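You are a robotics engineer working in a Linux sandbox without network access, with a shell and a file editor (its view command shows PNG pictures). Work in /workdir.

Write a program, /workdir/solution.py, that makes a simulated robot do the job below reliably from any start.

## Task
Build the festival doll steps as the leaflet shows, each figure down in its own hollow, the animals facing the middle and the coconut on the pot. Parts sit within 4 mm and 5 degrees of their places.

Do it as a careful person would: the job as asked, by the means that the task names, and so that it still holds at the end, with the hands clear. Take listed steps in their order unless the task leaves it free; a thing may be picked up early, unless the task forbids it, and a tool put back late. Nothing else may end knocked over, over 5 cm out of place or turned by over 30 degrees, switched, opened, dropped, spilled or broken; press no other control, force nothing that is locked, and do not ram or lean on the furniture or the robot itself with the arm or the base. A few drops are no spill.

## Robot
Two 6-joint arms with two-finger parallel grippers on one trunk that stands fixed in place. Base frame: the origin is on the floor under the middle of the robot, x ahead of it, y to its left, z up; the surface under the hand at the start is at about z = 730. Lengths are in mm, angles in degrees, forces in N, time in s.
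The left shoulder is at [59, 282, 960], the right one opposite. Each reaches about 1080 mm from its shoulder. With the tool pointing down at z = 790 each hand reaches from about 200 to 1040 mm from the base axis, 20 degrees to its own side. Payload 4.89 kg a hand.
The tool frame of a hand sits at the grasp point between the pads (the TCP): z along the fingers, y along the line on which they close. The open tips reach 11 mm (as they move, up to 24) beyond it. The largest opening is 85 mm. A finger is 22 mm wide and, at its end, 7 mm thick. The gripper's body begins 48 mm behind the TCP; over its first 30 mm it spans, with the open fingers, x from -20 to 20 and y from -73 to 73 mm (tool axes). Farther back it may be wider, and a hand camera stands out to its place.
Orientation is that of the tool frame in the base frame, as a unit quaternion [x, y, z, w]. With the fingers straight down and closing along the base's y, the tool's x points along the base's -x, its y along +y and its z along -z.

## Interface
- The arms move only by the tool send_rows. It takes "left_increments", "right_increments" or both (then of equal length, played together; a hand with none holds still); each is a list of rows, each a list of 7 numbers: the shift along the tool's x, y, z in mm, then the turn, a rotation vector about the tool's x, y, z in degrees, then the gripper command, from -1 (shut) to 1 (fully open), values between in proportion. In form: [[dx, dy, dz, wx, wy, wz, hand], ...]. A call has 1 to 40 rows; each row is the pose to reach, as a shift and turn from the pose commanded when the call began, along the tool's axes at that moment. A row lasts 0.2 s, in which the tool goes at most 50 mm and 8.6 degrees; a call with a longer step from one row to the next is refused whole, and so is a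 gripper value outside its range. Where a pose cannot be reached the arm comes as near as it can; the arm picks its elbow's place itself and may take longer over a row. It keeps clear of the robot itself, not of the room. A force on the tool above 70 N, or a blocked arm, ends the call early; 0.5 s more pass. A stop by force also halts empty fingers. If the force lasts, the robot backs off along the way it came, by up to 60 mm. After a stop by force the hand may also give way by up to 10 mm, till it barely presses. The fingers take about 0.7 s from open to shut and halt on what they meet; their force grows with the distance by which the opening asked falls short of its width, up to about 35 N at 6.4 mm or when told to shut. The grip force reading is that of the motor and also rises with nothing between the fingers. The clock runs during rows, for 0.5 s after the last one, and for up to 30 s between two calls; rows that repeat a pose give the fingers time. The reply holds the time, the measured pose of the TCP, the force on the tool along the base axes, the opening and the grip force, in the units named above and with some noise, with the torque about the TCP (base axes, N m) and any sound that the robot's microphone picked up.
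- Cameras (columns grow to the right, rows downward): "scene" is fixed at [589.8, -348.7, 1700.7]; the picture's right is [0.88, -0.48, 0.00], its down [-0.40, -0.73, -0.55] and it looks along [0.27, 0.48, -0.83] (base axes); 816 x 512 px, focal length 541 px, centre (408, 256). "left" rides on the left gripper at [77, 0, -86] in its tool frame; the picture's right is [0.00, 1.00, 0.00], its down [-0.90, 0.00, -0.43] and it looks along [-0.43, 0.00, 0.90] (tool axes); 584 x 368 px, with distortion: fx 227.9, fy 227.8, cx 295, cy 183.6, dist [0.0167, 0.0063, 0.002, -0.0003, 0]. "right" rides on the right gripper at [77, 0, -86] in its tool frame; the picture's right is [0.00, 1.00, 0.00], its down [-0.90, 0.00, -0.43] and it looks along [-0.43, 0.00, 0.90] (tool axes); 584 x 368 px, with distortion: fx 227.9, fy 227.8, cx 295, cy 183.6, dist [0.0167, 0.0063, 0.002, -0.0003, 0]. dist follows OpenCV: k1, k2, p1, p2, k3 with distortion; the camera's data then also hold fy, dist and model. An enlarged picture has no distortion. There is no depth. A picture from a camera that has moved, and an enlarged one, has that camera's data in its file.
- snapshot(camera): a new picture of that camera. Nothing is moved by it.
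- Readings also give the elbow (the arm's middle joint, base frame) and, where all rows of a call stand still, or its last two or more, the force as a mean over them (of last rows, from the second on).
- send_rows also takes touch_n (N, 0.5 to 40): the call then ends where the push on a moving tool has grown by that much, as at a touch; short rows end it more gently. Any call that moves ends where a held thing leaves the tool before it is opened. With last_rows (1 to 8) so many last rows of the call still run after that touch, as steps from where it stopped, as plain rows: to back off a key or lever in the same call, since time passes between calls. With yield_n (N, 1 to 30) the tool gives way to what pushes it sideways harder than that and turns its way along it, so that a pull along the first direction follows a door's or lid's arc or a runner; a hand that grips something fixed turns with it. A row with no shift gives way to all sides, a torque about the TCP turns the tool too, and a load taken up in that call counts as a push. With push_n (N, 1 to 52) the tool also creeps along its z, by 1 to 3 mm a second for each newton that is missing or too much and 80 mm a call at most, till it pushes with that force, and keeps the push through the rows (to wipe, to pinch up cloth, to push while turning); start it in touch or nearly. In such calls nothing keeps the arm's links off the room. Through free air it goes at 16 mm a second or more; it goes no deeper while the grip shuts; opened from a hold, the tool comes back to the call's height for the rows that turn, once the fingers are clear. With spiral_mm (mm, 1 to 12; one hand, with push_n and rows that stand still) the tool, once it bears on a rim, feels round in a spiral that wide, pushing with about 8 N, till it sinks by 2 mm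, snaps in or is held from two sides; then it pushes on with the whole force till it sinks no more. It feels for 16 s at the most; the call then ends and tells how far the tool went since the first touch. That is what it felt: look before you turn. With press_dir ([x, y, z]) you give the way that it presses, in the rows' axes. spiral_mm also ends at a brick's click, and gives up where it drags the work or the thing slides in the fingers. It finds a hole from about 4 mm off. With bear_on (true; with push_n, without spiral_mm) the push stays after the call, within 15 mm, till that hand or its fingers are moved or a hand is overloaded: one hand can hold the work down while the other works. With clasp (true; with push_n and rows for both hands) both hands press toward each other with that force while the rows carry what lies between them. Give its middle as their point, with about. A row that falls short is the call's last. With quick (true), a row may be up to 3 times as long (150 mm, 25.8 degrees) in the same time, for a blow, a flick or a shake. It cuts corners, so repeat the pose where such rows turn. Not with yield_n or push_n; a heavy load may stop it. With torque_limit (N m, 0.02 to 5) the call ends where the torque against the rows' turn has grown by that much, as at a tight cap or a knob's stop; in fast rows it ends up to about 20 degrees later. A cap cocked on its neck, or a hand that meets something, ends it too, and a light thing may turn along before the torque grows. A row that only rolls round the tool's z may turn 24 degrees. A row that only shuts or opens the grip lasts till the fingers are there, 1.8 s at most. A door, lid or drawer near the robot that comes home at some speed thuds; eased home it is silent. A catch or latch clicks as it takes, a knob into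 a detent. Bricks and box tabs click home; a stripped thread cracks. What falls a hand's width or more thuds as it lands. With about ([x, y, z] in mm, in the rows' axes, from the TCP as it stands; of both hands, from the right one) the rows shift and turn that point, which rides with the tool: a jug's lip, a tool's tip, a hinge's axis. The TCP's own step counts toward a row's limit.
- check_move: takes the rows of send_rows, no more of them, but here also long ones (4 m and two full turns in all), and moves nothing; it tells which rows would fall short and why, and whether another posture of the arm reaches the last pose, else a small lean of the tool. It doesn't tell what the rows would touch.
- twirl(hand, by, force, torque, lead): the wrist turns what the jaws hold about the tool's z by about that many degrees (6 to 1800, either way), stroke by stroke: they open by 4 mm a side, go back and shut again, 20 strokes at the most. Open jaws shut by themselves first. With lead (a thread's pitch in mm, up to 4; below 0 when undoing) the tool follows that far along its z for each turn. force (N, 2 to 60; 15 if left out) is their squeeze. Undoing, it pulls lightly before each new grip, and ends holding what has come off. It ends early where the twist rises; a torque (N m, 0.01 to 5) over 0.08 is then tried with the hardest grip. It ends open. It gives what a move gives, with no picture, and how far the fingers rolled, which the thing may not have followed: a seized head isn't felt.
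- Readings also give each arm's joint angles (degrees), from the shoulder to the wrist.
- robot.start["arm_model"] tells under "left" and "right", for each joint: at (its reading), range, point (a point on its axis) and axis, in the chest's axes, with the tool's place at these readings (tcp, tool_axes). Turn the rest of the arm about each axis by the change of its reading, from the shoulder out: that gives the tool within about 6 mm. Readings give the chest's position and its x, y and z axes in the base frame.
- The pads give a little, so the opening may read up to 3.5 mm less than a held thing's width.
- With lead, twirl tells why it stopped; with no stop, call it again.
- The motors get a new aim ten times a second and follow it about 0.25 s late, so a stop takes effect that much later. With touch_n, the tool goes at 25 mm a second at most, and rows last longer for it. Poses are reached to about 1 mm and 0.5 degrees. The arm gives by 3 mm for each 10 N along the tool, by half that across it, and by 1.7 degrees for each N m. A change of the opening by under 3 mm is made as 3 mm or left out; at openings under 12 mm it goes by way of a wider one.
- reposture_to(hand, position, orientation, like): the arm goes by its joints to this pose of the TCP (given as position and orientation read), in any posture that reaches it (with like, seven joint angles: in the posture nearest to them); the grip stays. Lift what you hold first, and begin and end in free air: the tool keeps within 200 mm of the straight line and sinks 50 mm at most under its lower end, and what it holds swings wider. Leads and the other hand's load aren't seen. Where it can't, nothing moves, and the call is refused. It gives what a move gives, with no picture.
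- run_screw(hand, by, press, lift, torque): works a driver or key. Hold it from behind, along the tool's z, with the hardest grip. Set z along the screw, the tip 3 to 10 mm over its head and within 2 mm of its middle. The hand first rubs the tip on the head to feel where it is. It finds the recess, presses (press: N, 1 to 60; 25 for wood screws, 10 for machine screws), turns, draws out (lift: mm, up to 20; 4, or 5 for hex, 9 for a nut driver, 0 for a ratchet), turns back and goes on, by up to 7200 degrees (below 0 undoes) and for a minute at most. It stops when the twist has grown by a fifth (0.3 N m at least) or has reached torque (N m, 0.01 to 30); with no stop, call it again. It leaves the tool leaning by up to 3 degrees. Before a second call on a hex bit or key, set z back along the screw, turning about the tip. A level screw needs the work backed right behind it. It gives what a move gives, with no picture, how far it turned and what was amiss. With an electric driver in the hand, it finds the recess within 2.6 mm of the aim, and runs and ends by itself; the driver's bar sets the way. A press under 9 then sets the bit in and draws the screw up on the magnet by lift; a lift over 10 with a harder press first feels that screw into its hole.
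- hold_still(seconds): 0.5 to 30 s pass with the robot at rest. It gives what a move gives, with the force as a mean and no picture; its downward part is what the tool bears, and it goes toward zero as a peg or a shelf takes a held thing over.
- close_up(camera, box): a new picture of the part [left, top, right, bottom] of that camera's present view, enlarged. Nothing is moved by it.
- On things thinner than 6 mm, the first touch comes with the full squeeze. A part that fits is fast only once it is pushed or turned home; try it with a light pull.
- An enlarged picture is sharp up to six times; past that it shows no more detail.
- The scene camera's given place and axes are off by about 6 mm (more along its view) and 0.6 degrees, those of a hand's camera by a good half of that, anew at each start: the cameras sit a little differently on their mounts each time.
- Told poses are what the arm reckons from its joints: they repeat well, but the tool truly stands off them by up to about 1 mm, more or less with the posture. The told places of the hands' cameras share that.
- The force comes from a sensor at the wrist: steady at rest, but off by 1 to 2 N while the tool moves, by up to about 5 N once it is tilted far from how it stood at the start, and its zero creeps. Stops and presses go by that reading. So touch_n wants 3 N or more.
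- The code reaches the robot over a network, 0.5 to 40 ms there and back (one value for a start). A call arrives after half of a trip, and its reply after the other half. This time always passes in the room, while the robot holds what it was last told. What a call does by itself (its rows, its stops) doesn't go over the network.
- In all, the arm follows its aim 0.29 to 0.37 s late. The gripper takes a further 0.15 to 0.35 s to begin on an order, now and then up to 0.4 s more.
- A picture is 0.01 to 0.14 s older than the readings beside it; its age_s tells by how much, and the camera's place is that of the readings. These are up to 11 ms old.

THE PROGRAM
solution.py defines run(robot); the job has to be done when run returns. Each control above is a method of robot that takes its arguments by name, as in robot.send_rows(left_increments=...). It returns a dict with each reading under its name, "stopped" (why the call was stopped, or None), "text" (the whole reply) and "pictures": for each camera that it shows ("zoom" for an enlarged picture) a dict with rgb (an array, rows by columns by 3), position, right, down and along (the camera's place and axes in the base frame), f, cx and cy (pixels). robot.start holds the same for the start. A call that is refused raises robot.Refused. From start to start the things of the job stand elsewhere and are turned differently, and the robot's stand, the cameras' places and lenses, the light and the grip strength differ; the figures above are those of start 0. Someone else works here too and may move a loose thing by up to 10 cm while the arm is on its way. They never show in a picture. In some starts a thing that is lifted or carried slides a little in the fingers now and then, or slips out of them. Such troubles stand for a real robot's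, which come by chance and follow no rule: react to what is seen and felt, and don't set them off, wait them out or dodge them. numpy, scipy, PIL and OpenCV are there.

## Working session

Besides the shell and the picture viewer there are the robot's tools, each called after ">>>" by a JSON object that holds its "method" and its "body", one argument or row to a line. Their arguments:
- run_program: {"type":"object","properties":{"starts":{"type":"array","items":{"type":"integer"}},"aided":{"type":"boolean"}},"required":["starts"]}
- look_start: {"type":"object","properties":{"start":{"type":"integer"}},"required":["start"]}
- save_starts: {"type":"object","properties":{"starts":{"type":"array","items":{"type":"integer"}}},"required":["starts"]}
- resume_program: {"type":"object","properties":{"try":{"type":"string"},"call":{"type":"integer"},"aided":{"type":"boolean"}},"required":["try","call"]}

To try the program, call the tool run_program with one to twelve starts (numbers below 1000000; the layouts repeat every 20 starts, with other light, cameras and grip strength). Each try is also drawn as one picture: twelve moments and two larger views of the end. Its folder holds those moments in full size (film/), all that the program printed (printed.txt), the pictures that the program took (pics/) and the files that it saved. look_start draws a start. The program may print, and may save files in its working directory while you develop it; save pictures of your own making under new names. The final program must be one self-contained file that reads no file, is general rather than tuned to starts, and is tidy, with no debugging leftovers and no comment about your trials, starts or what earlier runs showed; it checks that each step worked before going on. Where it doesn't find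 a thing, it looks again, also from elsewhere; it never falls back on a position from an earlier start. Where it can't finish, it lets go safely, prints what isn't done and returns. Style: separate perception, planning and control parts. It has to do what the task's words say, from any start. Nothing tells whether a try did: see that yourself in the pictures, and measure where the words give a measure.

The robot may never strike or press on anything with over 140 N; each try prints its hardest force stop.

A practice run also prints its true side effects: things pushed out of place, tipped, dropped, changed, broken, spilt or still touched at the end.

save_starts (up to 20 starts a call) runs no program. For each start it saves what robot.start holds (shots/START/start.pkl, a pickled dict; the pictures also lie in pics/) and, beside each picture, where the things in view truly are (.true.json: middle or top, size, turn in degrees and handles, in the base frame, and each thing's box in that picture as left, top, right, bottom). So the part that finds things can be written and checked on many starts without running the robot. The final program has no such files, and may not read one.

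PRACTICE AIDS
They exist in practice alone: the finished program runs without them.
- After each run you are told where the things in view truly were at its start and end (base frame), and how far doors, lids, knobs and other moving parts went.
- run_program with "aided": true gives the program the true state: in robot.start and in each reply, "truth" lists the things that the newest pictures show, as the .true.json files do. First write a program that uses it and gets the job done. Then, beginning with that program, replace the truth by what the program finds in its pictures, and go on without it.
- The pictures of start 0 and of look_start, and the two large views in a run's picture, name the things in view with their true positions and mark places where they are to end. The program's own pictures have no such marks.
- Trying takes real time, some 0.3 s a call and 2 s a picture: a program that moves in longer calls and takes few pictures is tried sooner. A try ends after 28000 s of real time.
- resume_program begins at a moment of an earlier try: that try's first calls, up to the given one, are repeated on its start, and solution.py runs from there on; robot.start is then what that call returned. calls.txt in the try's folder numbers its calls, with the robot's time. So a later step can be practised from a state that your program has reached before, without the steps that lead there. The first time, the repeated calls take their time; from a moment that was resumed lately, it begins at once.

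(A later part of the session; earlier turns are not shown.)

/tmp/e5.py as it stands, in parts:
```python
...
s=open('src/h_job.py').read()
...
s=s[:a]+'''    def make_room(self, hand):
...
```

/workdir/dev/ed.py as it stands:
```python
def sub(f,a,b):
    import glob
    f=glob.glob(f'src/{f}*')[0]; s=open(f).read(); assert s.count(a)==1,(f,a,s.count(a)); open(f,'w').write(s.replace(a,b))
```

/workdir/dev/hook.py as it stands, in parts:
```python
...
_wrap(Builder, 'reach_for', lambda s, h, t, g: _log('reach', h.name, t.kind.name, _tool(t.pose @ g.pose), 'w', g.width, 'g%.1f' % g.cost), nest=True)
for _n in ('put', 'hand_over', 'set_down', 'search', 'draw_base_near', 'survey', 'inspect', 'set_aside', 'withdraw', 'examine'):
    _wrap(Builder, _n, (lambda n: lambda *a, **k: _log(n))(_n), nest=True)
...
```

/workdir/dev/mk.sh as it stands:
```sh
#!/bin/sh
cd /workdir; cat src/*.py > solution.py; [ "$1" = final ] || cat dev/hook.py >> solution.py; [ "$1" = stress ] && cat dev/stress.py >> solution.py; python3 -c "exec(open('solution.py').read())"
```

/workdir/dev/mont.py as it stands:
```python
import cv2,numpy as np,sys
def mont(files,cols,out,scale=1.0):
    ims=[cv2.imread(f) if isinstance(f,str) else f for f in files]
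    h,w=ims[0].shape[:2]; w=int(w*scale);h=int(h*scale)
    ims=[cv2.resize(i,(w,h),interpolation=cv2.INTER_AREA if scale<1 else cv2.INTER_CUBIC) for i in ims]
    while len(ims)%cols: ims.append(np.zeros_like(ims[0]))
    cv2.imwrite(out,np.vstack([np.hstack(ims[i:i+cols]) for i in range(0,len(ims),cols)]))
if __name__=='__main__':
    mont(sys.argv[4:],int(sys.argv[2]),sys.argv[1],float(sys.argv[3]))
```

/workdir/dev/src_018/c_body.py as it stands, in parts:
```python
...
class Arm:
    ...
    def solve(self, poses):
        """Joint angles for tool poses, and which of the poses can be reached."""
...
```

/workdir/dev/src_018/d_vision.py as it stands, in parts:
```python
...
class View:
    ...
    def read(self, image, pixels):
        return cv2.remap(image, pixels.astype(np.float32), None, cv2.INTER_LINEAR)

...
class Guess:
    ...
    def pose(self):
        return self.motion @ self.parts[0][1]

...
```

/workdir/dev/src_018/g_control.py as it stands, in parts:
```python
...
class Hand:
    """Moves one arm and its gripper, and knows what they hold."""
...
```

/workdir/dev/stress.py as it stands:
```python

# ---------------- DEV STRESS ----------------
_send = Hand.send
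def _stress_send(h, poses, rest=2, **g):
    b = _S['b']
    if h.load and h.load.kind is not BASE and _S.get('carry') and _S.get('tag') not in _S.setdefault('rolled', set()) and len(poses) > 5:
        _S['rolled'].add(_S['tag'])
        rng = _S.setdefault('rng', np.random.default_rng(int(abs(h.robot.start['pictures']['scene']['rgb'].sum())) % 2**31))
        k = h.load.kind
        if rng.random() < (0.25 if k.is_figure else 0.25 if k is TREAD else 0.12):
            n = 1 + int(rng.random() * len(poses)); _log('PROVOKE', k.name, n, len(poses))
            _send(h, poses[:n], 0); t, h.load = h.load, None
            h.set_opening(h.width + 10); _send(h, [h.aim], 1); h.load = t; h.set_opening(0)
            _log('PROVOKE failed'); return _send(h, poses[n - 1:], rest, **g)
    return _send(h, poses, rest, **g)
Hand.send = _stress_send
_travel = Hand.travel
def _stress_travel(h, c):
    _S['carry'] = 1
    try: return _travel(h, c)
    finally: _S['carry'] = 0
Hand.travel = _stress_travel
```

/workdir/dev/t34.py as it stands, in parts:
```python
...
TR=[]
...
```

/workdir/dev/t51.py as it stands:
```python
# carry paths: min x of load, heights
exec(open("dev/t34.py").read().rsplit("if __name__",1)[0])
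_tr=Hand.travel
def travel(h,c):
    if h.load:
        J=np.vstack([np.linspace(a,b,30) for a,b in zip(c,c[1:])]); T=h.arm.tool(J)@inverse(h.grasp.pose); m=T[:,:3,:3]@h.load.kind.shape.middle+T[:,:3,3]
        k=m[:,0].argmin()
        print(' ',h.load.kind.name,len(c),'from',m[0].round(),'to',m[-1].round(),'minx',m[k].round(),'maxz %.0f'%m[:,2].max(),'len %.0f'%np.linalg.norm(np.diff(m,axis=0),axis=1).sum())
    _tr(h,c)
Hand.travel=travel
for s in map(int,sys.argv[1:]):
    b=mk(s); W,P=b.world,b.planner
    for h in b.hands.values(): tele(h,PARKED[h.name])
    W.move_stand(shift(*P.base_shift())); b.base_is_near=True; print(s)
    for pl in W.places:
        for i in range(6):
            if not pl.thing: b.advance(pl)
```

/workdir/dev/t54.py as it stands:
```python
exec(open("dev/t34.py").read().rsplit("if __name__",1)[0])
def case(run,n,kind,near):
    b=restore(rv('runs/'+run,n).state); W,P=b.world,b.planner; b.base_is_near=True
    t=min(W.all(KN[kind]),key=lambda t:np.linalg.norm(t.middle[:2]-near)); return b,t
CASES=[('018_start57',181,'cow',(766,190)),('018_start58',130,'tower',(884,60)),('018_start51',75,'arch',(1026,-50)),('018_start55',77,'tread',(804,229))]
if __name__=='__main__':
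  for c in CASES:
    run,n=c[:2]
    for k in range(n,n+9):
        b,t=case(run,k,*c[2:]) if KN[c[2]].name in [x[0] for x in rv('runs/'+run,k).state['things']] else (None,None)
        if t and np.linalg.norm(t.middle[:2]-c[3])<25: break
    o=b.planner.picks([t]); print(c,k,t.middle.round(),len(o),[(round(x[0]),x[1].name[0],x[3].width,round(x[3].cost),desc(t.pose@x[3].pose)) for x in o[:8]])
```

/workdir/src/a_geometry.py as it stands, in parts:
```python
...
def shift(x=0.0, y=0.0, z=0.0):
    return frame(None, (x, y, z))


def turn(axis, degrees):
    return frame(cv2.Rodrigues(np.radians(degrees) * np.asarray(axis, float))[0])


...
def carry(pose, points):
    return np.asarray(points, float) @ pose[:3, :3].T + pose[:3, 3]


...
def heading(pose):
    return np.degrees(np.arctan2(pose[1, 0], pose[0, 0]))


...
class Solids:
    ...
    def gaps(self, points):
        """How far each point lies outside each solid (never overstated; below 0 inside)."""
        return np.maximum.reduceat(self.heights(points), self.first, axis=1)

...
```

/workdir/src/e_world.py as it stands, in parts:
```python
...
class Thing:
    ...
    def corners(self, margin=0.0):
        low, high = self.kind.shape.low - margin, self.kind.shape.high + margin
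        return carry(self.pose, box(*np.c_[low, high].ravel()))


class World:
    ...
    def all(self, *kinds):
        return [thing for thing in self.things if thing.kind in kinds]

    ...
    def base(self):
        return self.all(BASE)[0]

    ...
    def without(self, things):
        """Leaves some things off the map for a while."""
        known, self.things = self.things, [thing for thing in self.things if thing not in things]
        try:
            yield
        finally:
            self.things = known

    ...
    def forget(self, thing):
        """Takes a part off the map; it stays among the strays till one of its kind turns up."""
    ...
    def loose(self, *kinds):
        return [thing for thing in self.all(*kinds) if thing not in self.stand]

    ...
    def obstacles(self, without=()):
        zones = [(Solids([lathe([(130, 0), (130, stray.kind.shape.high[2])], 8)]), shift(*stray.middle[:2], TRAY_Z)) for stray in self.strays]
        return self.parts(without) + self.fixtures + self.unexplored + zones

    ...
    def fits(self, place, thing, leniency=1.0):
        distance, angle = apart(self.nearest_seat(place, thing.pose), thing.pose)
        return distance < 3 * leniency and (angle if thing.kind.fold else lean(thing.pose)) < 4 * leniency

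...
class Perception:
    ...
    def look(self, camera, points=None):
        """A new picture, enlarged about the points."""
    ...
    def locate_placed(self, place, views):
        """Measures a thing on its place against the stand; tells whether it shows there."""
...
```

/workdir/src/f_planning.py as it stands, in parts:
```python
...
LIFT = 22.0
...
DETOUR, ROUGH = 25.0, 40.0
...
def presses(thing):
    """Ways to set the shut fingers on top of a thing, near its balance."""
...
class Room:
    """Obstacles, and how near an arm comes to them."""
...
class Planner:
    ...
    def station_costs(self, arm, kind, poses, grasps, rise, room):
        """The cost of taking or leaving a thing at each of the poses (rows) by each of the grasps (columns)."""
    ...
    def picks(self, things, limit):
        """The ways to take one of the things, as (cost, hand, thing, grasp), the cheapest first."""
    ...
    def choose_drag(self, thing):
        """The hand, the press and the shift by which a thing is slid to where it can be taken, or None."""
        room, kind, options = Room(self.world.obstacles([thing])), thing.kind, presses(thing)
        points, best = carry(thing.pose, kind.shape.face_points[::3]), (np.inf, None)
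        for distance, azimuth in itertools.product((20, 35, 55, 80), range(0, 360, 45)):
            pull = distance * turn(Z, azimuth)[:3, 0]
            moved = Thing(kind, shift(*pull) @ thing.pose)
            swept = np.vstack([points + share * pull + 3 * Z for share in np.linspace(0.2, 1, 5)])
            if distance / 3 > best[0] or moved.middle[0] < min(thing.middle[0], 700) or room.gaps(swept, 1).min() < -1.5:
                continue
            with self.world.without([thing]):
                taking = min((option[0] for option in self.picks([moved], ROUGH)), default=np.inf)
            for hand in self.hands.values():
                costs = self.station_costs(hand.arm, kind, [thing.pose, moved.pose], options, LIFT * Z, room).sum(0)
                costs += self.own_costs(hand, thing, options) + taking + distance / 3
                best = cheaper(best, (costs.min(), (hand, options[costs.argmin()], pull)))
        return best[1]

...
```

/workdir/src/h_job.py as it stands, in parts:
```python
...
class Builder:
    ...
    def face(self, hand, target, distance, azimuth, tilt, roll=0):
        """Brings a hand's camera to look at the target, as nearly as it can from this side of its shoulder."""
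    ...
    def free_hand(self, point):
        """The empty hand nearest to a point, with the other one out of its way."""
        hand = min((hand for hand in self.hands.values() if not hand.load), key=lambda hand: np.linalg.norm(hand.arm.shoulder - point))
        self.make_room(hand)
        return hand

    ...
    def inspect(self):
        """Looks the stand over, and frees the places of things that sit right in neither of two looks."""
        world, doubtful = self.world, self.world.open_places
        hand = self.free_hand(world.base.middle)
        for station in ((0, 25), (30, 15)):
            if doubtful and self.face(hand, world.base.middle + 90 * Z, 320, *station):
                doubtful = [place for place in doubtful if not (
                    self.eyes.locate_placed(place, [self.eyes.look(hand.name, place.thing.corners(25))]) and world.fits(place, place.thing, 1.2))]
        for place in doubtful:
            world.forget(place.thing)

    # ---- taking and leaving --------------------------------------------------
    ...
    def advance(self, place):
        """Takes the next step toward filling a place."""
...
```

```bash
cd /workdir; cat dev/ed.py; cat dev/t57.py; cat dev/t34.py; cat dev/par.sh
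```

```text
def sub(f,a,b):
    import glob
    f=glob.glob(f'src/{f}*')[0]; s=open(f).read(); assert s.count(a)==1,(f,a,s.count(a)); open(f,'w').write(s.replace(a,b))
exec(open("dev/t54.py").read().rsplit("if __name__",1)[0])
Builder.examine=lambda s,t:TR.append('EX')
wrapb('drag',lambda s,t,h,p,pull:(setattr(h,'want',0),TR.append(f'DRAG{h.name[0]}{desc(t.pose@p.pose)}{pull.round()}')))
for c in [('018_start57',189,'cow',(766,190)),('018_start58',138,'tower',(884,60)),('018_start51',75,'arch',(1026,-50)),('018_start55',76,'tread',(804,229))]:
  for k in range(c[1],c[1]+9):
    st=rv('runs/'+c[0],k).state
    if sum(x[0]==c[2] for x in st['things'])==KN[c[2]].count: break
  b,t=case(c[0],k,*c[2:]); W=b.world; t0=time.time(); r=rough_grasps(t); print(c,k,lean(t.pose).round(),len(r),len(b.planner.picks([t],np.inf)),'%.1fs'%(time.time()-t0))
  pl=next(p for p in W.places if not p.thing); TR.clear(); n=0
  for x in W.loose(t.kind):
      if x is not t: W.things.remove(x)
  for i in range(12):
    if pl.thing or n>0: break
    try: b.advance(pl)
    except Trouble as e: TR.append('!'+str(e)); n+=1
  print('  ',pl.name,' '.join(TR),'%.0fs'%(time.time()-t0),flush=True)
# mock-robot test of recovery planning: python3 dev/t34.py seed0 seed1 [kind]
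exec(open('dev/t15.py').read().split("if __name__")[0])
TR=[]
def send(s,poses,rest=2,**g):
    T=poses[-1]
    if g.get('touch_n') and s.load: T=shift(0,0,6 if s.mode=='put' else 8)@T
    q,ok=s.arm.solve(poses)
    if not ok.all(): TR.append('UNREACH')
    tele(s,T); s.width=s.opening if s.opening else s.want
    if s.load: s.load.pose=s.pose@inverse(s.grasp.pose)
    return True
Hand.send=send; Hand.check_grip=lambda s:None
Perception.look=lambda *a,**k:None; Perception.locate=Perception.locate_held=Perception.locate_placed=lambda *a:True; Perception.gone=lambda *a:[]; Perception.measure=lambda *a:(True,True)
def wrapb(n,f):
    g=getattr(Builder,n)
    def w(s,*a): f(s,*a); return g(s,*a)
    setattr(Builder,n,w)
def _r(s,h,t,g): h.want=g.width; TR.append(f'{h.name[0]}:{t.kind.name[:3]}{desc(t.pose@g.pose)}/g{g.cost:.0f}')
wrapb('reach_for',_r); wrapb('put',lambda s,h,p,seat:(setattr(h,'mode','put'),TR.append('PUT'+desc(seat@h.grasp.pose)))); wrapb('set_down',lambda s,h,p:(setattr(h,'mode','sd'),TR.append(f'SD{lean(p):.0f}'))); wrapb('hand_over',lambda *a:TR.append('HO'))
_lg=Hand.let_go
def lg(h,*a):
    t=h.load; _lg(h,*a)
    if t.kind.is_figure and lean(t.pose)>20 and t.middle[2]<800: t.pose=shift(*t.middle)@frame(t.pose[:3,:3])@turn(Z,np.random.uniform(-7,7))@frame(t.pose[:3,:3].T)@shift(*-t.middle)@t.pose
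Hand.let_go=lg; Builder.inspect=lambda s:None
_j=join_ways
def join_ways(*a):
    t=time.time(); r=_j(*a); TR.append(f'J{r and len(r)}/{time.time()-t:.0f}s'); return r
def scenario(seed,kname=None):
    rng=np.random.default_rng(seed); b=mk(int(rng.integers(20))); W,P=b.world,b.planner
    for h in b.hands.values(): tele(h,PARKED[h.name])
    W.move_stand(shift(*P.base_shift())); b.base_is_near=True
    k=rng.choice([i for i,p in enumerate(W.places) if kname in (None,p.kind.name) or kname=='fig' and p.kind.is_figure]); pl=W.places[k]
    for p in W.places[:k]: t=W.loose(p.kind)[rng.integers(len(W.loose(p.kind)))]; t.pose=W.seat(p); p.thing=t
    t=W.loose(pl.kind)[0]; a,c=t.middle,W.seat(pl)[:3,3]; W.things.remove(t); relief=W.relief(); room=Room(W.obstacles())
    for _ in range(3000):
        if _%300==0: r=rng.integers(1,len(t.kind.rests)) if rng.random()<.85 else 0
        if not t.kind.is_figure and t.kind is not TREAD: r=[i for i,x in enumerate(t.kind.rests) if x[2,3]<5 and i][rng.integers(2 if t.kind is not APRON else 1)]
        m=a+(c-a)*rng.random()+rng.normal(size=3)*(35+_/30); T=turn(Z,rng.uniform(0,360))@t.kind.rests[r]@turn(Z,rng.uniform(0,360)*(t.kind.fold==0)); T[:2,3]+=m[:2]-carry(T,t.kind.shape.middle)[:2]
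        pts=carry(T,t.kind.shape.face_points); z=relief(pts); zc=float(relief(m[None])[0]); T[2,3]+=zc
        if (abs(z-zc)<1).mean()>.8 and room.gaps(pts+(zc+.7)*Z,3).min()>0 and 650<m[0]<1000: break
    else: return None
    t.pose=T; W.things.append(t); others=[x for x in W.loose(pl.kind) if x is not t]
    for x in others: W.things.remove(x)
    return b,pl,t
if __name__=='__main__':
  for seed in range(int(sys.argv[1]),int(sys.argv[2])):
    sc=scenario(seed,(sys.argv+[None])[3])
    if not sc: continue
    b,pl,t=sc; TR.clear(); t0=time.time(); d=f'{seed} {pl.name} {t.middle.round().astype(int)} l{lean(t.pose):.0f}'; n=0
    Builder.search=lambda s,t:s.world.add(t)
    for i in range(14):
        if pl.thing or n>2: break
        try: b.advance(pl)
        except Trouble as e: TR.append('!'+str(e).replace('the ','')); n+=1
    print('ok  ' if pl.thing else 'FAIL',d,' '.join(TR),f'{time.time()-t0:.0f}s',flush=True)
#!/bin/sh
# par.sh script a b c [args]
export OMP_NUM_THREADS=1 OPENBLAS_NUM_THREADS=1; s=$1; a=$2; b=$3; c=$4; shift 4
timeout 560 python3 $s $a $b $* > /tmp/a.txt 2>&1 &
timeout 560 python3 $s $b $c $* > /tmp/b.txt 2>&1; wait; cat /tmp/a.txt /tmp/b.txt | cut -c1-200
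```

```bash
cd /workdir; python3 - <<'E'
exec(open('dev/ed.py').read())
sub('h','''        world, doubtful = self.world, self.world.open_places
        hand = self.free_hand(world.base.middle)
        for station in ((0, 25), (30, 15)):
            if doubtful and self.face(hand, world.base.middle + 90 * Z, 320, *station):
                doubtful = [place for place in doubtful if not (
                    self.eyes.locate_placed(place, [self.eyes.look(hand.name, place.thing.corners(25))]) and world.fits(place, place.thing, 1.2))]
        for place in doubtful:
            world.forget(place.thing)
''','''        world, doubtful, looks = self.world, self.world.open_places, 0
        hand = self.free_hand(world.base.middle)
        for station in ((0, 25), (30, 15), (-25, 30)):
            if doubtful and looks < 2 and self.face(hand, world.base.middle + 90 * Z, 320, *station):
                doubtful, looks = [place for place in doubtful if not self.sits_right(place, [hand.name], 1.2)], looks + 1
        for place in doubtful if looks else ():
            world.forget(place.thing)

    def sits_right(self, place, cameras, leniency):
        views = [self.eyes.look(camera, place.thing.corners(25)) for camera in cameras]
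        return self.eyes.locate_placed(place, views) and self.world.fits(place, place.thing, leniency)
''')
E
sed -i "s/'withdraw', 'examine')/'withdraw', 'examine', 'drag')/" dev/hook.py; cat dev/t54.py | head -30; cat dev/dl.py; (time python3 dev/t57.py) 2>&1 | cut -c1-330
```

```text
exec(open("dev/t34.py").read().rsplit("if __name__",1)[0])
def case(run,n,kind,near):
    b=restore(rv('runs/'+run,n).state); W,P=b.world,b.planner; b.base_is_near=True
    t=min(W.all(KN[kind]),key=lambda t:np.linalg.norm(t.middle[:2]-near)); return b,t
CASES=[('018_start57',181,'cow',(766,190)),('018_start58',130,'tower',(884,60)),('018_start51',75,'arch',(1026,-50)),('018_start55',77,'tread',(804,229))]
if __name__=='__main__':
  for c in CASES:
    run,n=c[:2]
    for k in range(n,n+9):
        b,t=case(run,k,*c[2:]) if KN[c[2]].name in [x[0] for x in rv('runs/'+run,k).state['things']] else (None,None)
        if t and np.linalg.norm(t.middle[:2]-c[3])<25: break
    o=b.planner.picks([t]); print(c,k,t.middle.round(),len(o),[(round(x[0]),x[1].name[0],x[3].width,round(x[3].cost),desc(t.pose@x[3].pose)) for x in o[:8]])
import glob,pickle,time,sys,os
for f in sorted(glob.glob('src/*.py')):
    if f[4]<=os.environ.get('UPTO','z'): exec(compile(open(f).read(),f,'exec'))
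sys.path.insert(0,'dev'); from mont import mont
np.set_printoptions(suppress=True,linewidth=200,precision=2)
STARTS=[0,1,3,5,8,10,15,18]
def data(s): return pickle.load(open(sorted(glob.glob(f'runs/0[01][09]_start{s}/data.pkl'))[-1],'rb'))
def camof(k): return 'scene' if k.startswith('scene') else 'right' if k in('wideR','figs','figs0','figs1','figsB') or k.startswith('cr') else 'left'
def mkview(D,k,C=None):
    p=D[k]; c=camof(k); parts=[]
    for h,q in zip(('left','right'),p['q']):
        A=Arm(h); parts.append((gripper(85,h!=c),A.tool(q)[0]))
        if h!=c: parts.append((A.solids(q),np.eye(4)))
    return View(c,p,(C or {}).get(c,np.eye(4)),parts)
def draw(v,items,z=1,others=()):
    im=cv2.resize(np.clip(v.rgb[...,::-1]*(230/np.percentile(v.rgb.max(2),97)),0,255).astype('u1'),None,fx=z,fy=z,interpolation=cv2.INTER_CUBIC)
    for k,(s,T) in enumerate(items):
        i,_=s.seen_edges(carry(inverse(T),v.eye)); P=carry(T,s.edge_points[i]); P=P[v.shows(P,[x for j,x in enumerate(items) if j!=k]+list(others))]
        for u in (v.project(P)+.5)*z: im[int(u[1]),int(u[0])]=(255,0,255); im[int(u[1]),int(u[0])-1]=(255,255,255)
    return im
SH={}
def shp(n):
    if n not in SH: SH[n]=tray_shape(270) if n=='trayL' else tray_shape(300) if n=='trayR' else globals()[n+'_shape']()
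    return SH[n]
def layout(tr):
    g=lambda n:sorted([x for x in tr if n in x['name']],key=lambda x:x['centre'][0])
    P=lambda t,z,d=90:shift(*t['centre'][:2],z)@turn(Z,t['yaw']+d)
    L=[('base',P(g('base')[0],730))]+[('tread',P(t,738)) for t in g('tread')]+[('side',P(t,738,0)) for t in g('side')]+[('apron',P(g('apron')[0],738)),('arch',P(g('arch')[0],738))]
    t=g('tread'); a=np.array(t[2]['centre'])-t[0]['centre']; F=shift(*t[2]['centre'][:2],730)@turn(Z,t[2]['yaw']+90); L.append(('trayL',F@shift(-11.5,-2,0)))
    A=L[7][1]; L.append(('trayR',A@shift(-140.5,0,-8)))
    for x,row in((-265,'elephant drum lamp pot coconut'),(-180,'parrot - cow lamp elephant'),(-90.5,'basket tower parrot cow -')):
        for y,n in zip((120,60,0,-60,-120),row.split()):
            if n!='-': L.append((n,A@shift(x,y,0)@turn(Z,180 if n=='elephant' else 30 if n=='basket' else 0)))
    return L
KN={k.name:k for k in globals().values() if isinstance(k,Kind)} if False else {k.name:k for k in list(globals().values()) if type(k).__name__=='Kind'}
class FR:
    class Refused(Exception): pass
    def __init__(s): s.start=pickle.load(open('shots/0/start.pkl','rb'))
def restore(st):
    b=Builder(FR()); W=b.world; W.unexplored=[]
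    W.things=[Thing(KN[n],T.copy()) for n,T in st['things']]
    for p,i in zip(W.places,st['places']): p.thing=None if i is None else W.things[i]
    W.fixtures+= [(blocks_shape(8),T) for T in st['blocks']]; b.eyes.corrections=dict(st['corr']); b.eyes.gains.update(st.get('gains',{}))
    for n,(T,q,w,o,l,g) in st['hands'].items():
        h=b.hands[n]; h.pose=h.aim=T; h.joints=q; h.width=w; h.opening=o; h.load=None if l is None else W.things[l]; h.grasp=g and Grasp(*(tuple(g)+(16,))[:5])
    return b
def rv(run,n,corr=None,gains=None):
    d=pickle.load(open(f'{run}/ov/{n:03d}.pkl','rb')); st=d['state']; c=d['camera']; T=d['told']
    parts=[(gripper(round(h[2])+1,k!=c),h[0]) for k,h in st['hands'].items()]+[(Arm(k).solids(h[1]),np.eye(4)) for k,h in st['hands'].items() if k!=c]
    v=View(c,dict(rgb=d['rgb'],right=T[:3,0],down=T[:3,1],along=T[:3,2],position=T[:3,3],f=d['f'],cx=d['c'][0]+.5,cy=d['c'][1]+.5),(corr or st['corr'])[c],(gains or st.get('gains') or {}).get(c,np.ones(3)),parts); v.state=st
    return v
def looks(run): return [(int(l.split()[3]),l.split()[4]) for l in open(run+'/log.txt') if ' look ' in l]
def endstate(run): return pickle.load(open(run+'/ov/state_end.pkl','rb'))
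('018_start57', 189, 'cow', (766, 190)) 189 108.0 519 10 10.9s
   right cow l:cowt6/g46 HO r:cowt95/g10 PUTt61 UNREACH 32s
('018_start58', 138, 'tower', (884, 60)) 138 103.0 315 0 7.8s
   tower !the tower cannot be taken as it seems to lie 13s
('018_start51', 75, 'arch', (1026, -50)) 75 102.0 0 6 5.8s
   arch l:arct18/g14 HO r:arct69/g5 PUTt60 10s
('018_start55', 76, 'tread', (804, 229)) 76 178.0 133 1 7.0s
   top tread l:tret28/g49 HO r:tret60/g10 HO l:tret45/g9 PUTt0 18s

real	1m17.614s
user	1m21.897s
sys	0m0.999s
```

```bash
cd /workdir; cat > dev/t58.py <<'E'
exec(open("dev/t54.py").read().rsplit("if __name__",1)[0])
import traceback
_s=Hand.send
def send2(s,poses,rest=2,**g):
    q,ok=s.arm.solve(poses)
    if not ok.all(): print('UNREACH',ok,[f.name for f in traceback.extract_stack()[-5:]],s.name,q[~ok][0].round(),s.arm.LOWEST,s.arm.HIGHEST)
    return _s(s,poses,rest,**g)
Hand.send=send2
b,t=case('018_start57',189,'cow',(766,190)); W=b.world; pl=next(p for p in W.places if not p.thing)
for x in W.loose(t.kind):
    if x is not t: W.things.remove(x)
for i in range(5):
    if not pl.thing: b.advance(pl)
print(TR)
E
python3 dev/t58.py; python3 dev/mont.py view/a.png 2 1 runs/018_start58/ov/13{5,6,7,8}.jpg
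```

```text
UNREACH [ True  True  True  True  True  True  True  True  True  True  True  True  True False] ['w', 'put', 'insert', 'slide', 'send2'] right [ 46.  92.   9. 148. 134.  21.] [-100  -60    9  -55   18 -171] [100 100 145 255 162 171]
['l:cowt6/g46', 'HO', 'r:cowt95/g10', 'PUTt61', 'UNREACH']
```

View /workdir/view/a.png

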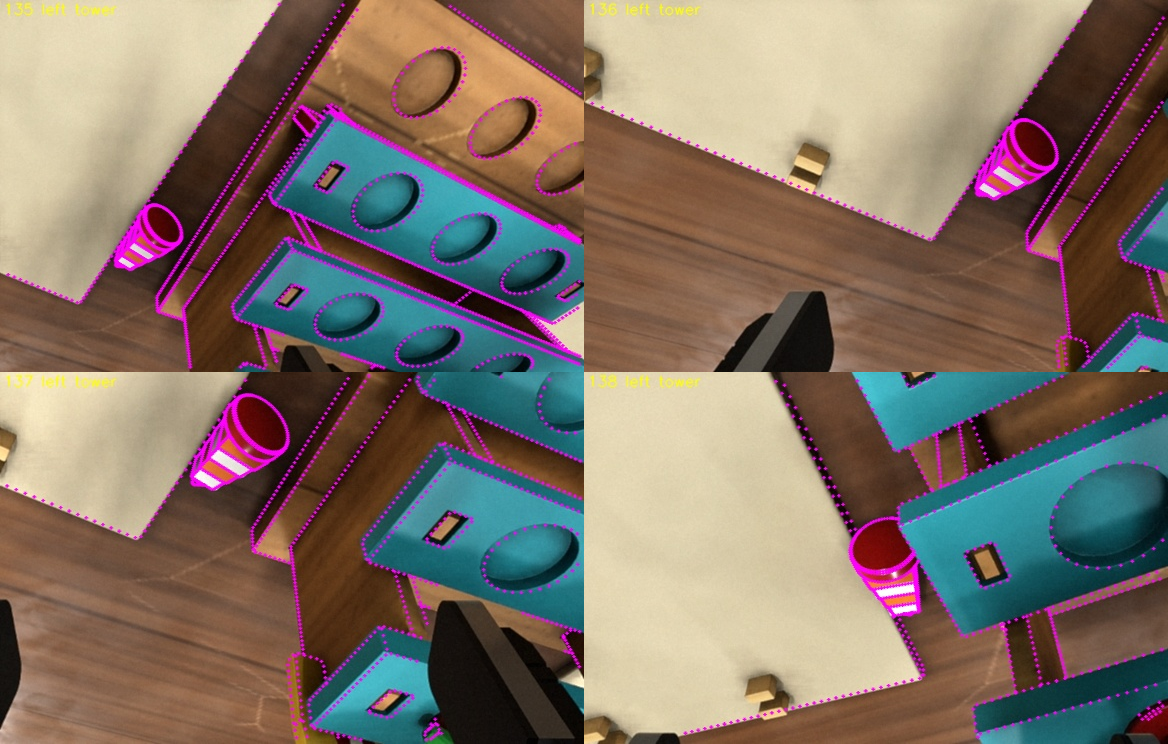

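```bash
cd /workdir; cat > dev/t58.py <<'E'
exec(open("dev/t54.py").read().rsplit("if __name__",1)[0])
b,t=case('018_start58',138,'tower',(884,60)); W,P=b.world,b.planner; print(W.base.pose[:3,3],heading(W.base.pose),t.middle)
room, kind, options = Room(W.obstacles([t])), t.kind, presses(t)
print([np.isfinite(P.station_costs(h.arm,kind,[t.pose],options,LIFT*Z,room)).sum() for h in b.hands.values()])
points=carry(t.pose, kind.shape.face_points[::3])
for d in (20,55,80,120,170,220):
  for az in range(0,360,15):
    pull=d*turn(Z,az)[:3,0]; moved=Thing(kind,shift(*pull)@t.pose)
    swept = np.vstack([points + share * pull + 3 * Z for share in np.linspace(0.2, 1, 5)])
    g=room.gaps(swept,1).min()
    if g>-1.5:
        with W.without([t]): tk=min((o[0] for o in P.picks([moved],ROUGH)),default=np.inf)
        print(d,az,g,round(tk,1),[round(P.station_costs(h.arm,kind,[t.pose,moved.pose],options,LIFT*Z,room).sum(0).min(),1) for h in b.hands.values()])
E
python3 dev/t58.py
```

```text
[830.82 209.43 732.13] 2.928323236705074 [913.01  55.53 741.99]
[np.int64(10), np.int64(11)]
20 0 1.0 inf [np.float64(1.0), np.float64(0.0)]
20 15 1.0 inf [np.float64(4.8), np.float64(0.0)]
20 30 1.0 inf [np.float64(7.6), np.float64(0.0)]
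20 45 1.0 inf [np.float64(4.5), np.float64(0.0)]
20 60 -0.122795105 inf [np.float64(2.8), np.float64(0.0)]
20 120 -1.1447983 inf [np.float64(1.5), np.float64(0.0)]
20 135 1.0 inf [np.float64(1.5), np.float64(0.0)]
20 150 1.0 inf [np.float64(1.5), np.float64(0.0)]
20 165 1.0 inf [np.float64(1.5), np.float64(0.0)]
20 180 1.0 inf [np.float64(0.8), np.float64(0.0)]
20 345 -0.72029114 inf [np.float64(0.8), np.float64(0.0)]
55 0 1.0 inf [np.float64(0.8), np.float64(0.0)]
55 15 1.0 inf [np.float64(inf), np.float64(0.0)]
55 165 -0.267128 inf [np.float64(1.2), np.float64(0.0)]
55 180 -0.08161926 inf [np.float64(0.8), np.float64(0.0)]
80 0 1.0 inf [np.float64(0.9), np.float64(0.2)]
80 15 1.0 inf [np.float64(inf), np.float64(0.9)]
80 180 -1.2946472 inf [np.float64(0.8), np.float64(0.0)]
120 0 1.0 inf [np.float64(inf), np.float64(3.8)]
120 15 1.0 inf [np.float64(inf), np.float64(inf)]
170 0 1.0 inf [np.float64(inf), np.float64(inf)]
170 15 1.0 inf [np.float64(inf), np.float64(inf)]
220 0 1.0 inf [np.float64(inf), np.float64(inf)]
220 15 1.0 inf [np.float64(inf), np.float64(inf)]
```

```bash
cd /workdir; python3 - <<'E'
exec(open('dev/ed.py').read())
sub('f','''        for distance, azimuth in itertools.product((20, 35, 55, 80), range(0, 360, 45)):
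            pull = distance * turn(Z, azimuth)[:3, 0]
''','''        for distance, azimuth in itertools.product((20, 35, 55, 80, 120, 160), range(0, 360, 45)):
            pull = distance * (self.world.base.pose @ turn(Z, azimuth))[:3, 0]
''')
E
(time python3 dev/t57.py) 2>&1 | cut -c1-330; grep -n "def heading" -A3 src/a_geometry.py
```

```text
('018_start57', 189, 'cow', (766, 190)) 189 108.0 519 10 8.1s
   right cow l:cowt6/g46 HO r:cowt95/g10 PUTt61 UNREACH 33s
('018_start58', 138, 'tower', (884, 60)) 138 103.0 315 0 8.0s
   tower !the tower cannot be taken as it seems to lie 14s
('018_start51', 75, 'arch', (1026, -50)) 75 102.0 0 6 6.8s
   arch l:arct18/g14 HO r:arct69/g5 PUTt60 15s
('018_start55', 76, 'tread', (804, 229)) 76 178.0 133 1 6.3s
   top tread l:tret28/g49 HO r:tret60/g10 HO l:tret45/g9 PUTt0 18s

real	1m22.615s
user	1m19.447s
sys	0m1.167s
84:def heading(pose):
85-    return np.degrees(np.arctan2(pose[1, 0], pose[0, 0]))
86-
87-
```

```bash
cd /workdir; python3 - <<'E'
s=open('dev/t58.py').read().replace("for d in (20,55,80,120,170,220):","for d in (80,120,160,200,240):").replace("range(0,360,15)","np.arange(165,195,3)").replace("if g>-1.5","if g>-6")
open('dev/t58.py','w').write(s)
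E
python3 dev/t58.py | sed 's/np.float64//g' | head -50
```

```text
[830.82 209.43 732.13] 2.928323236705074 [913.01  55.53 741.99]
[np.int64(10), np.int64(11)]
80 165 -5.863039 inf [(5.6), (0.2)]
80 168 -3.8677664 27.3 [(2.1), (0.0)]
80 171 0.12796783 28.0 [(1.1), (0.0)]
80 174 1.0 inf [(0.8), (0.0)]
80 177 1.0 inf [(0.8), (0.0)]
80 180 -1.2946472 inf [(0.8), (0.0)]
80 183 -3.472301 inf [(0.8), (0.0)]
80 186 -3.7620263 inf [(0.8), (0.0)]
80 189 -3.7631826 inf [(0.8), (0.0)]
80 192 -3.7638674 inf [(0.8), (0.0)]
120 174 -1.9614029 26.0 [(0.8), (0.0)]
120 177 1.0 inf [(0.8), (0.0)]
120 180 -3.2844262 inf [(0.8), (0.0)]
120 183 -3.8450766 inf [(0.8), (0.0)]
120 186 -3.8475142 inf [(0.8), (0.0)]
120 189 -3.8492484 inf [(0.8), (0.0)]
120 192 -3.8502755 15.5 [(0.8), (0.0)]
160 177 -0.17258263 inf [(1.5), (0.0)]
160 180 -3.6374726 inf [(2.5), (1.0)]
160 183 -3.9297514 15.7 [(3.9), (0.4)]
160 186 -3.9330015 15.7 [(5.3), (0.0)]
160 189 -3.9353142 15.7 [(6.3), (1.1)]
160 192 -3.9366837 15.7 [(3.4), (1.1)]
200 177 -0.17258263 22.2 [(3.8), (3.2)]
200 180 -3.9587274 inf [(inf), (inf)]
200 183 -3.9855735 inf [(inf), (inf)]
200 186 -4.067356 inf [(inf), (inf)]
200 192 -5.3985443 inf [(inf), (inf)]
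240 174 -5.3910675 14.8 [(0.8), (0.0)]
240 177 1.0 15.9 [(0.8), (0.0)]
240 180 -3.957642 15.9 [(0.8), (0.0)]
240 183 -3.9974914 16.7 [(1.9), (1.9)]
240 186 -4.0134068 16.0 [(6.0), (6.0)]
```

```bash
cd /workdir; python3 - <<'E'
exec(open('dev/ed.py').read())
sub('f','room.gaps(swept, 1).min() < -1.5:','room.gaps(swept, 1).min() < -4.5:')
E
(time python3 dev/t57.py) 2>&1 | cut -c1-330 | sed -n 3,4p; dev/par.sh dev/t34.py 0 12 24
```

```text
('018_start58', 138, 'tower', (884, 60)) 138 103.0 315 0 7.0s
   tower DRAGrt30[  2. -35.   0.] EX l:towt7/g11 SD103 l:towt43/g4 PUTt60 36s
ok   0 left elephant [796 210 803] l102 l:elet42/g8 PUTt60 3s
ok   1 coconut [866  91 748] l0 l:coct40/g2 PUTt40 4s
ok   2 middle tread [728 483 744] l180 l:tret0/g11 HO r:tret69/g12 PUTt30 J3/0s 14s
ok   3 right side [821 196 752] l90 l:sidt0/g11 HO r:sidt10/g3 PUTt10 8s
ok   4 left lamp [684  68 752] l96 l:lamt37/g4 PUTt60 6s
ok   5 right cow [811  11 749] l105 r:cowt6/g14 HO l:cowt45/g0 SD0 l:cowt10/g4 PUTt10 10s
ok   6 coconut [793  12 751] l100 l:coct12/g8 PUTt90 8s
ok   7 left elephant [826 286 843] l102 l:elet34/g13 SD102 l:elet33/g9 PUTt70 9s
ok   8 top tread [793 459 744] l180 l:tret0/g11 HO r:tret45/g10 HO l:tret45/g9 PUTt0 26s
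ok   9 basket [734 229 764] l91 l:bast62/g2 PUTt30 9s
ok   10 right lamp [709  23 752] l96 r:lamt26/g6 PUTt70 8s
ok   11 arch [912 215 752] l90 l:arct0/g14 HO r:arct45/g0 HO l:arct30/g2 PUTt30 7s
ok   12 middle tread [737 489 754] l180 l:tret0/g10 HO r:tret69/g12 PUTt30 6s
ok   13 basket [730 151 764] l91 l:bast52/g2 PUTt40 8s
ok   14 right cow [737 -28 749] l105 l:cowt36/g11 PUTt70 3s
ok   15 right elephant [853 162 843] l102 l:elet13/g44 HO r:elet45/g2 PUTt40 12s
ok   16 tower [847 -13 749] l103 r:towt3/g9 SD103 l:towt23/g6 PUTt80 22s
ok   17 right cow [804 -39 749] l105 r:cowt26/g13 HO l:cowt45/g0 SD0 l:cowt10/g4 PUTt10 16s
<string>:17: RuntimeWarning: invalid value encountered in arccos
ok   18 pot [790  -4 756] l180 r:pott50/g14 HO l:pott45/g0 PUTtnan 8s
ok   19 left parrot [792 142 800] l104 r:part16/g20 HO l:part81/g10 PUTt80 8s
ok   20 middle tread [725 512 744] l180 l:tret0/g11 HO r:tret45/g10 HO l:tret45/g9 PUTt0 43s
ok   21 left cow [759  11 749] l105 r:cowt26/g12 HO l:cowt0/g0 SD0 l:cowt10/g4 PUTt10 12s
ok   22 pot [878 150 888] l180 l:pott80/g9 SD90 l:pott60/g2 PUTt30 10s
ok   23 right elephant [809  41 751] l102 l:elet42/g8 SD0 l:eletnan/g2 PUTtnan 45s
```

```bash
cd /workdir; cp -r src dev/src_022; timeout 500 python3 dev/t51.py 3 5 2>&1 | cut -c1-200 | tail -12; dev/mk.sh; cat dev/st.py; python3 -m pyflakes solution.py 2>&1 | head
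```

```text
  parrot 4 from [762.  39. 786.] to [848. 292. 908.] minx [762.  39. 786.] maxz 981 len 451
  parrot 4 from [857. -76. 786.] to [853. 168. 908.] minx [841. 171. 947.] maxz 947 len 390
  coconut 3 from [ 692. -205.  777.] to [850. 230. 930.] minx [ 692. -205.  777.] maxz 1002 len 595
  tower 4 from [856. -16. 790.] to [798. 228. 872.] minx [798. 228. 872.] maxz 961 len 468
  elephant 3 from [677.  35. 783.] to [796. 286. 865.] minx [677.  35. 783.] maxz 973 len 443
  elephant 4 from [ 775. -200.  783.] to [801. 170. 865.] minx [ 775. -200.  823.] maxz 905 len 467
  drum 3 from [682. -25. 783.] to [747. 226. 825.] minx [682. -25. 783.] maxz 915 len 383
  cow 4 from [772. -80. 787.] to [744. 285. 829.] minx [744. 285. 829.] maxz 919 len 577
  cow 4 from [ 865. -136.  787.] to [749. 168. 829.] minx [749. 168. 919.] maxz 919 len 475
  basket 4 from [853.  44. 782.] to [693. 224. 782.] minx [693. 224. 872.] maxz 978 len 527
  lamp 3 from [685. -85. 786.] to [690. 284. 786.] minx [667. 284. 876.] maxz 876 len 484
  lamp 3 from [ 773. -140.  786.] to [695. 164. 786.] minx [695. 164. 875.] maxz 875 len 429
import sys,glob,re
for r in sorted(glob.glob(f'runs/{sys.argv[1]}*'),key=lambda r:(r[:8],int(r.split('start')[1].split('_')[0]))):
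    out=[]; place=''; n=0
    try: L=open(r+'/log.txt').read().split('\n')
    except Exception: continue
    for l in L:
        if 'FILL' in l: place=l.split('FILL ')[1].rsplit(' ',1)[0].replace('left ','L').replace('right ','R').replace(' ','_'); n=0
        if ' measure ' in l:
            h=[float(x) for x in re.search(r'held \[(.*?)\]',l)[1].split()]; d=sum(x*x for x in h[:3])**.5; a=sum(x*x for x in h[3:])**.5; n+=1
            if d>3 or a>3.5 or n>1: out.append(f'{place}:m{n}({d:.0f}mm {a:.0f}d)')
        if 'TROUBLE' in l: out.append(f'{place}:{l.split()[1]}:!'+l.split('TROUBLE ')[1].split(' ',1)[1].replace('the ','').replace(' ','_')[:34])
        if 'set_down' in l and 'TROUBLE' not in l: out.append(place+':SD')
        if 'hand_over' in l and 'TROUBLE' not in l: out.append(place+':HO')
        if 'STOPPED' in l and 'left the tool' not in l: out.append(place+':STOP '+l.split('STOPPED')[1][:60])
        if 'TEXT' in l: out.append('['+l.split('TEXT')[1].strip()[:30]+']')
        if 'MISSING' in l: out.append(l.split()[1]+':'+l.split('MISSING ')[1].replace("'",''))
    print(r[5:],'@'+place,' '.join(out))
python3.13: No module named pyflakes
```

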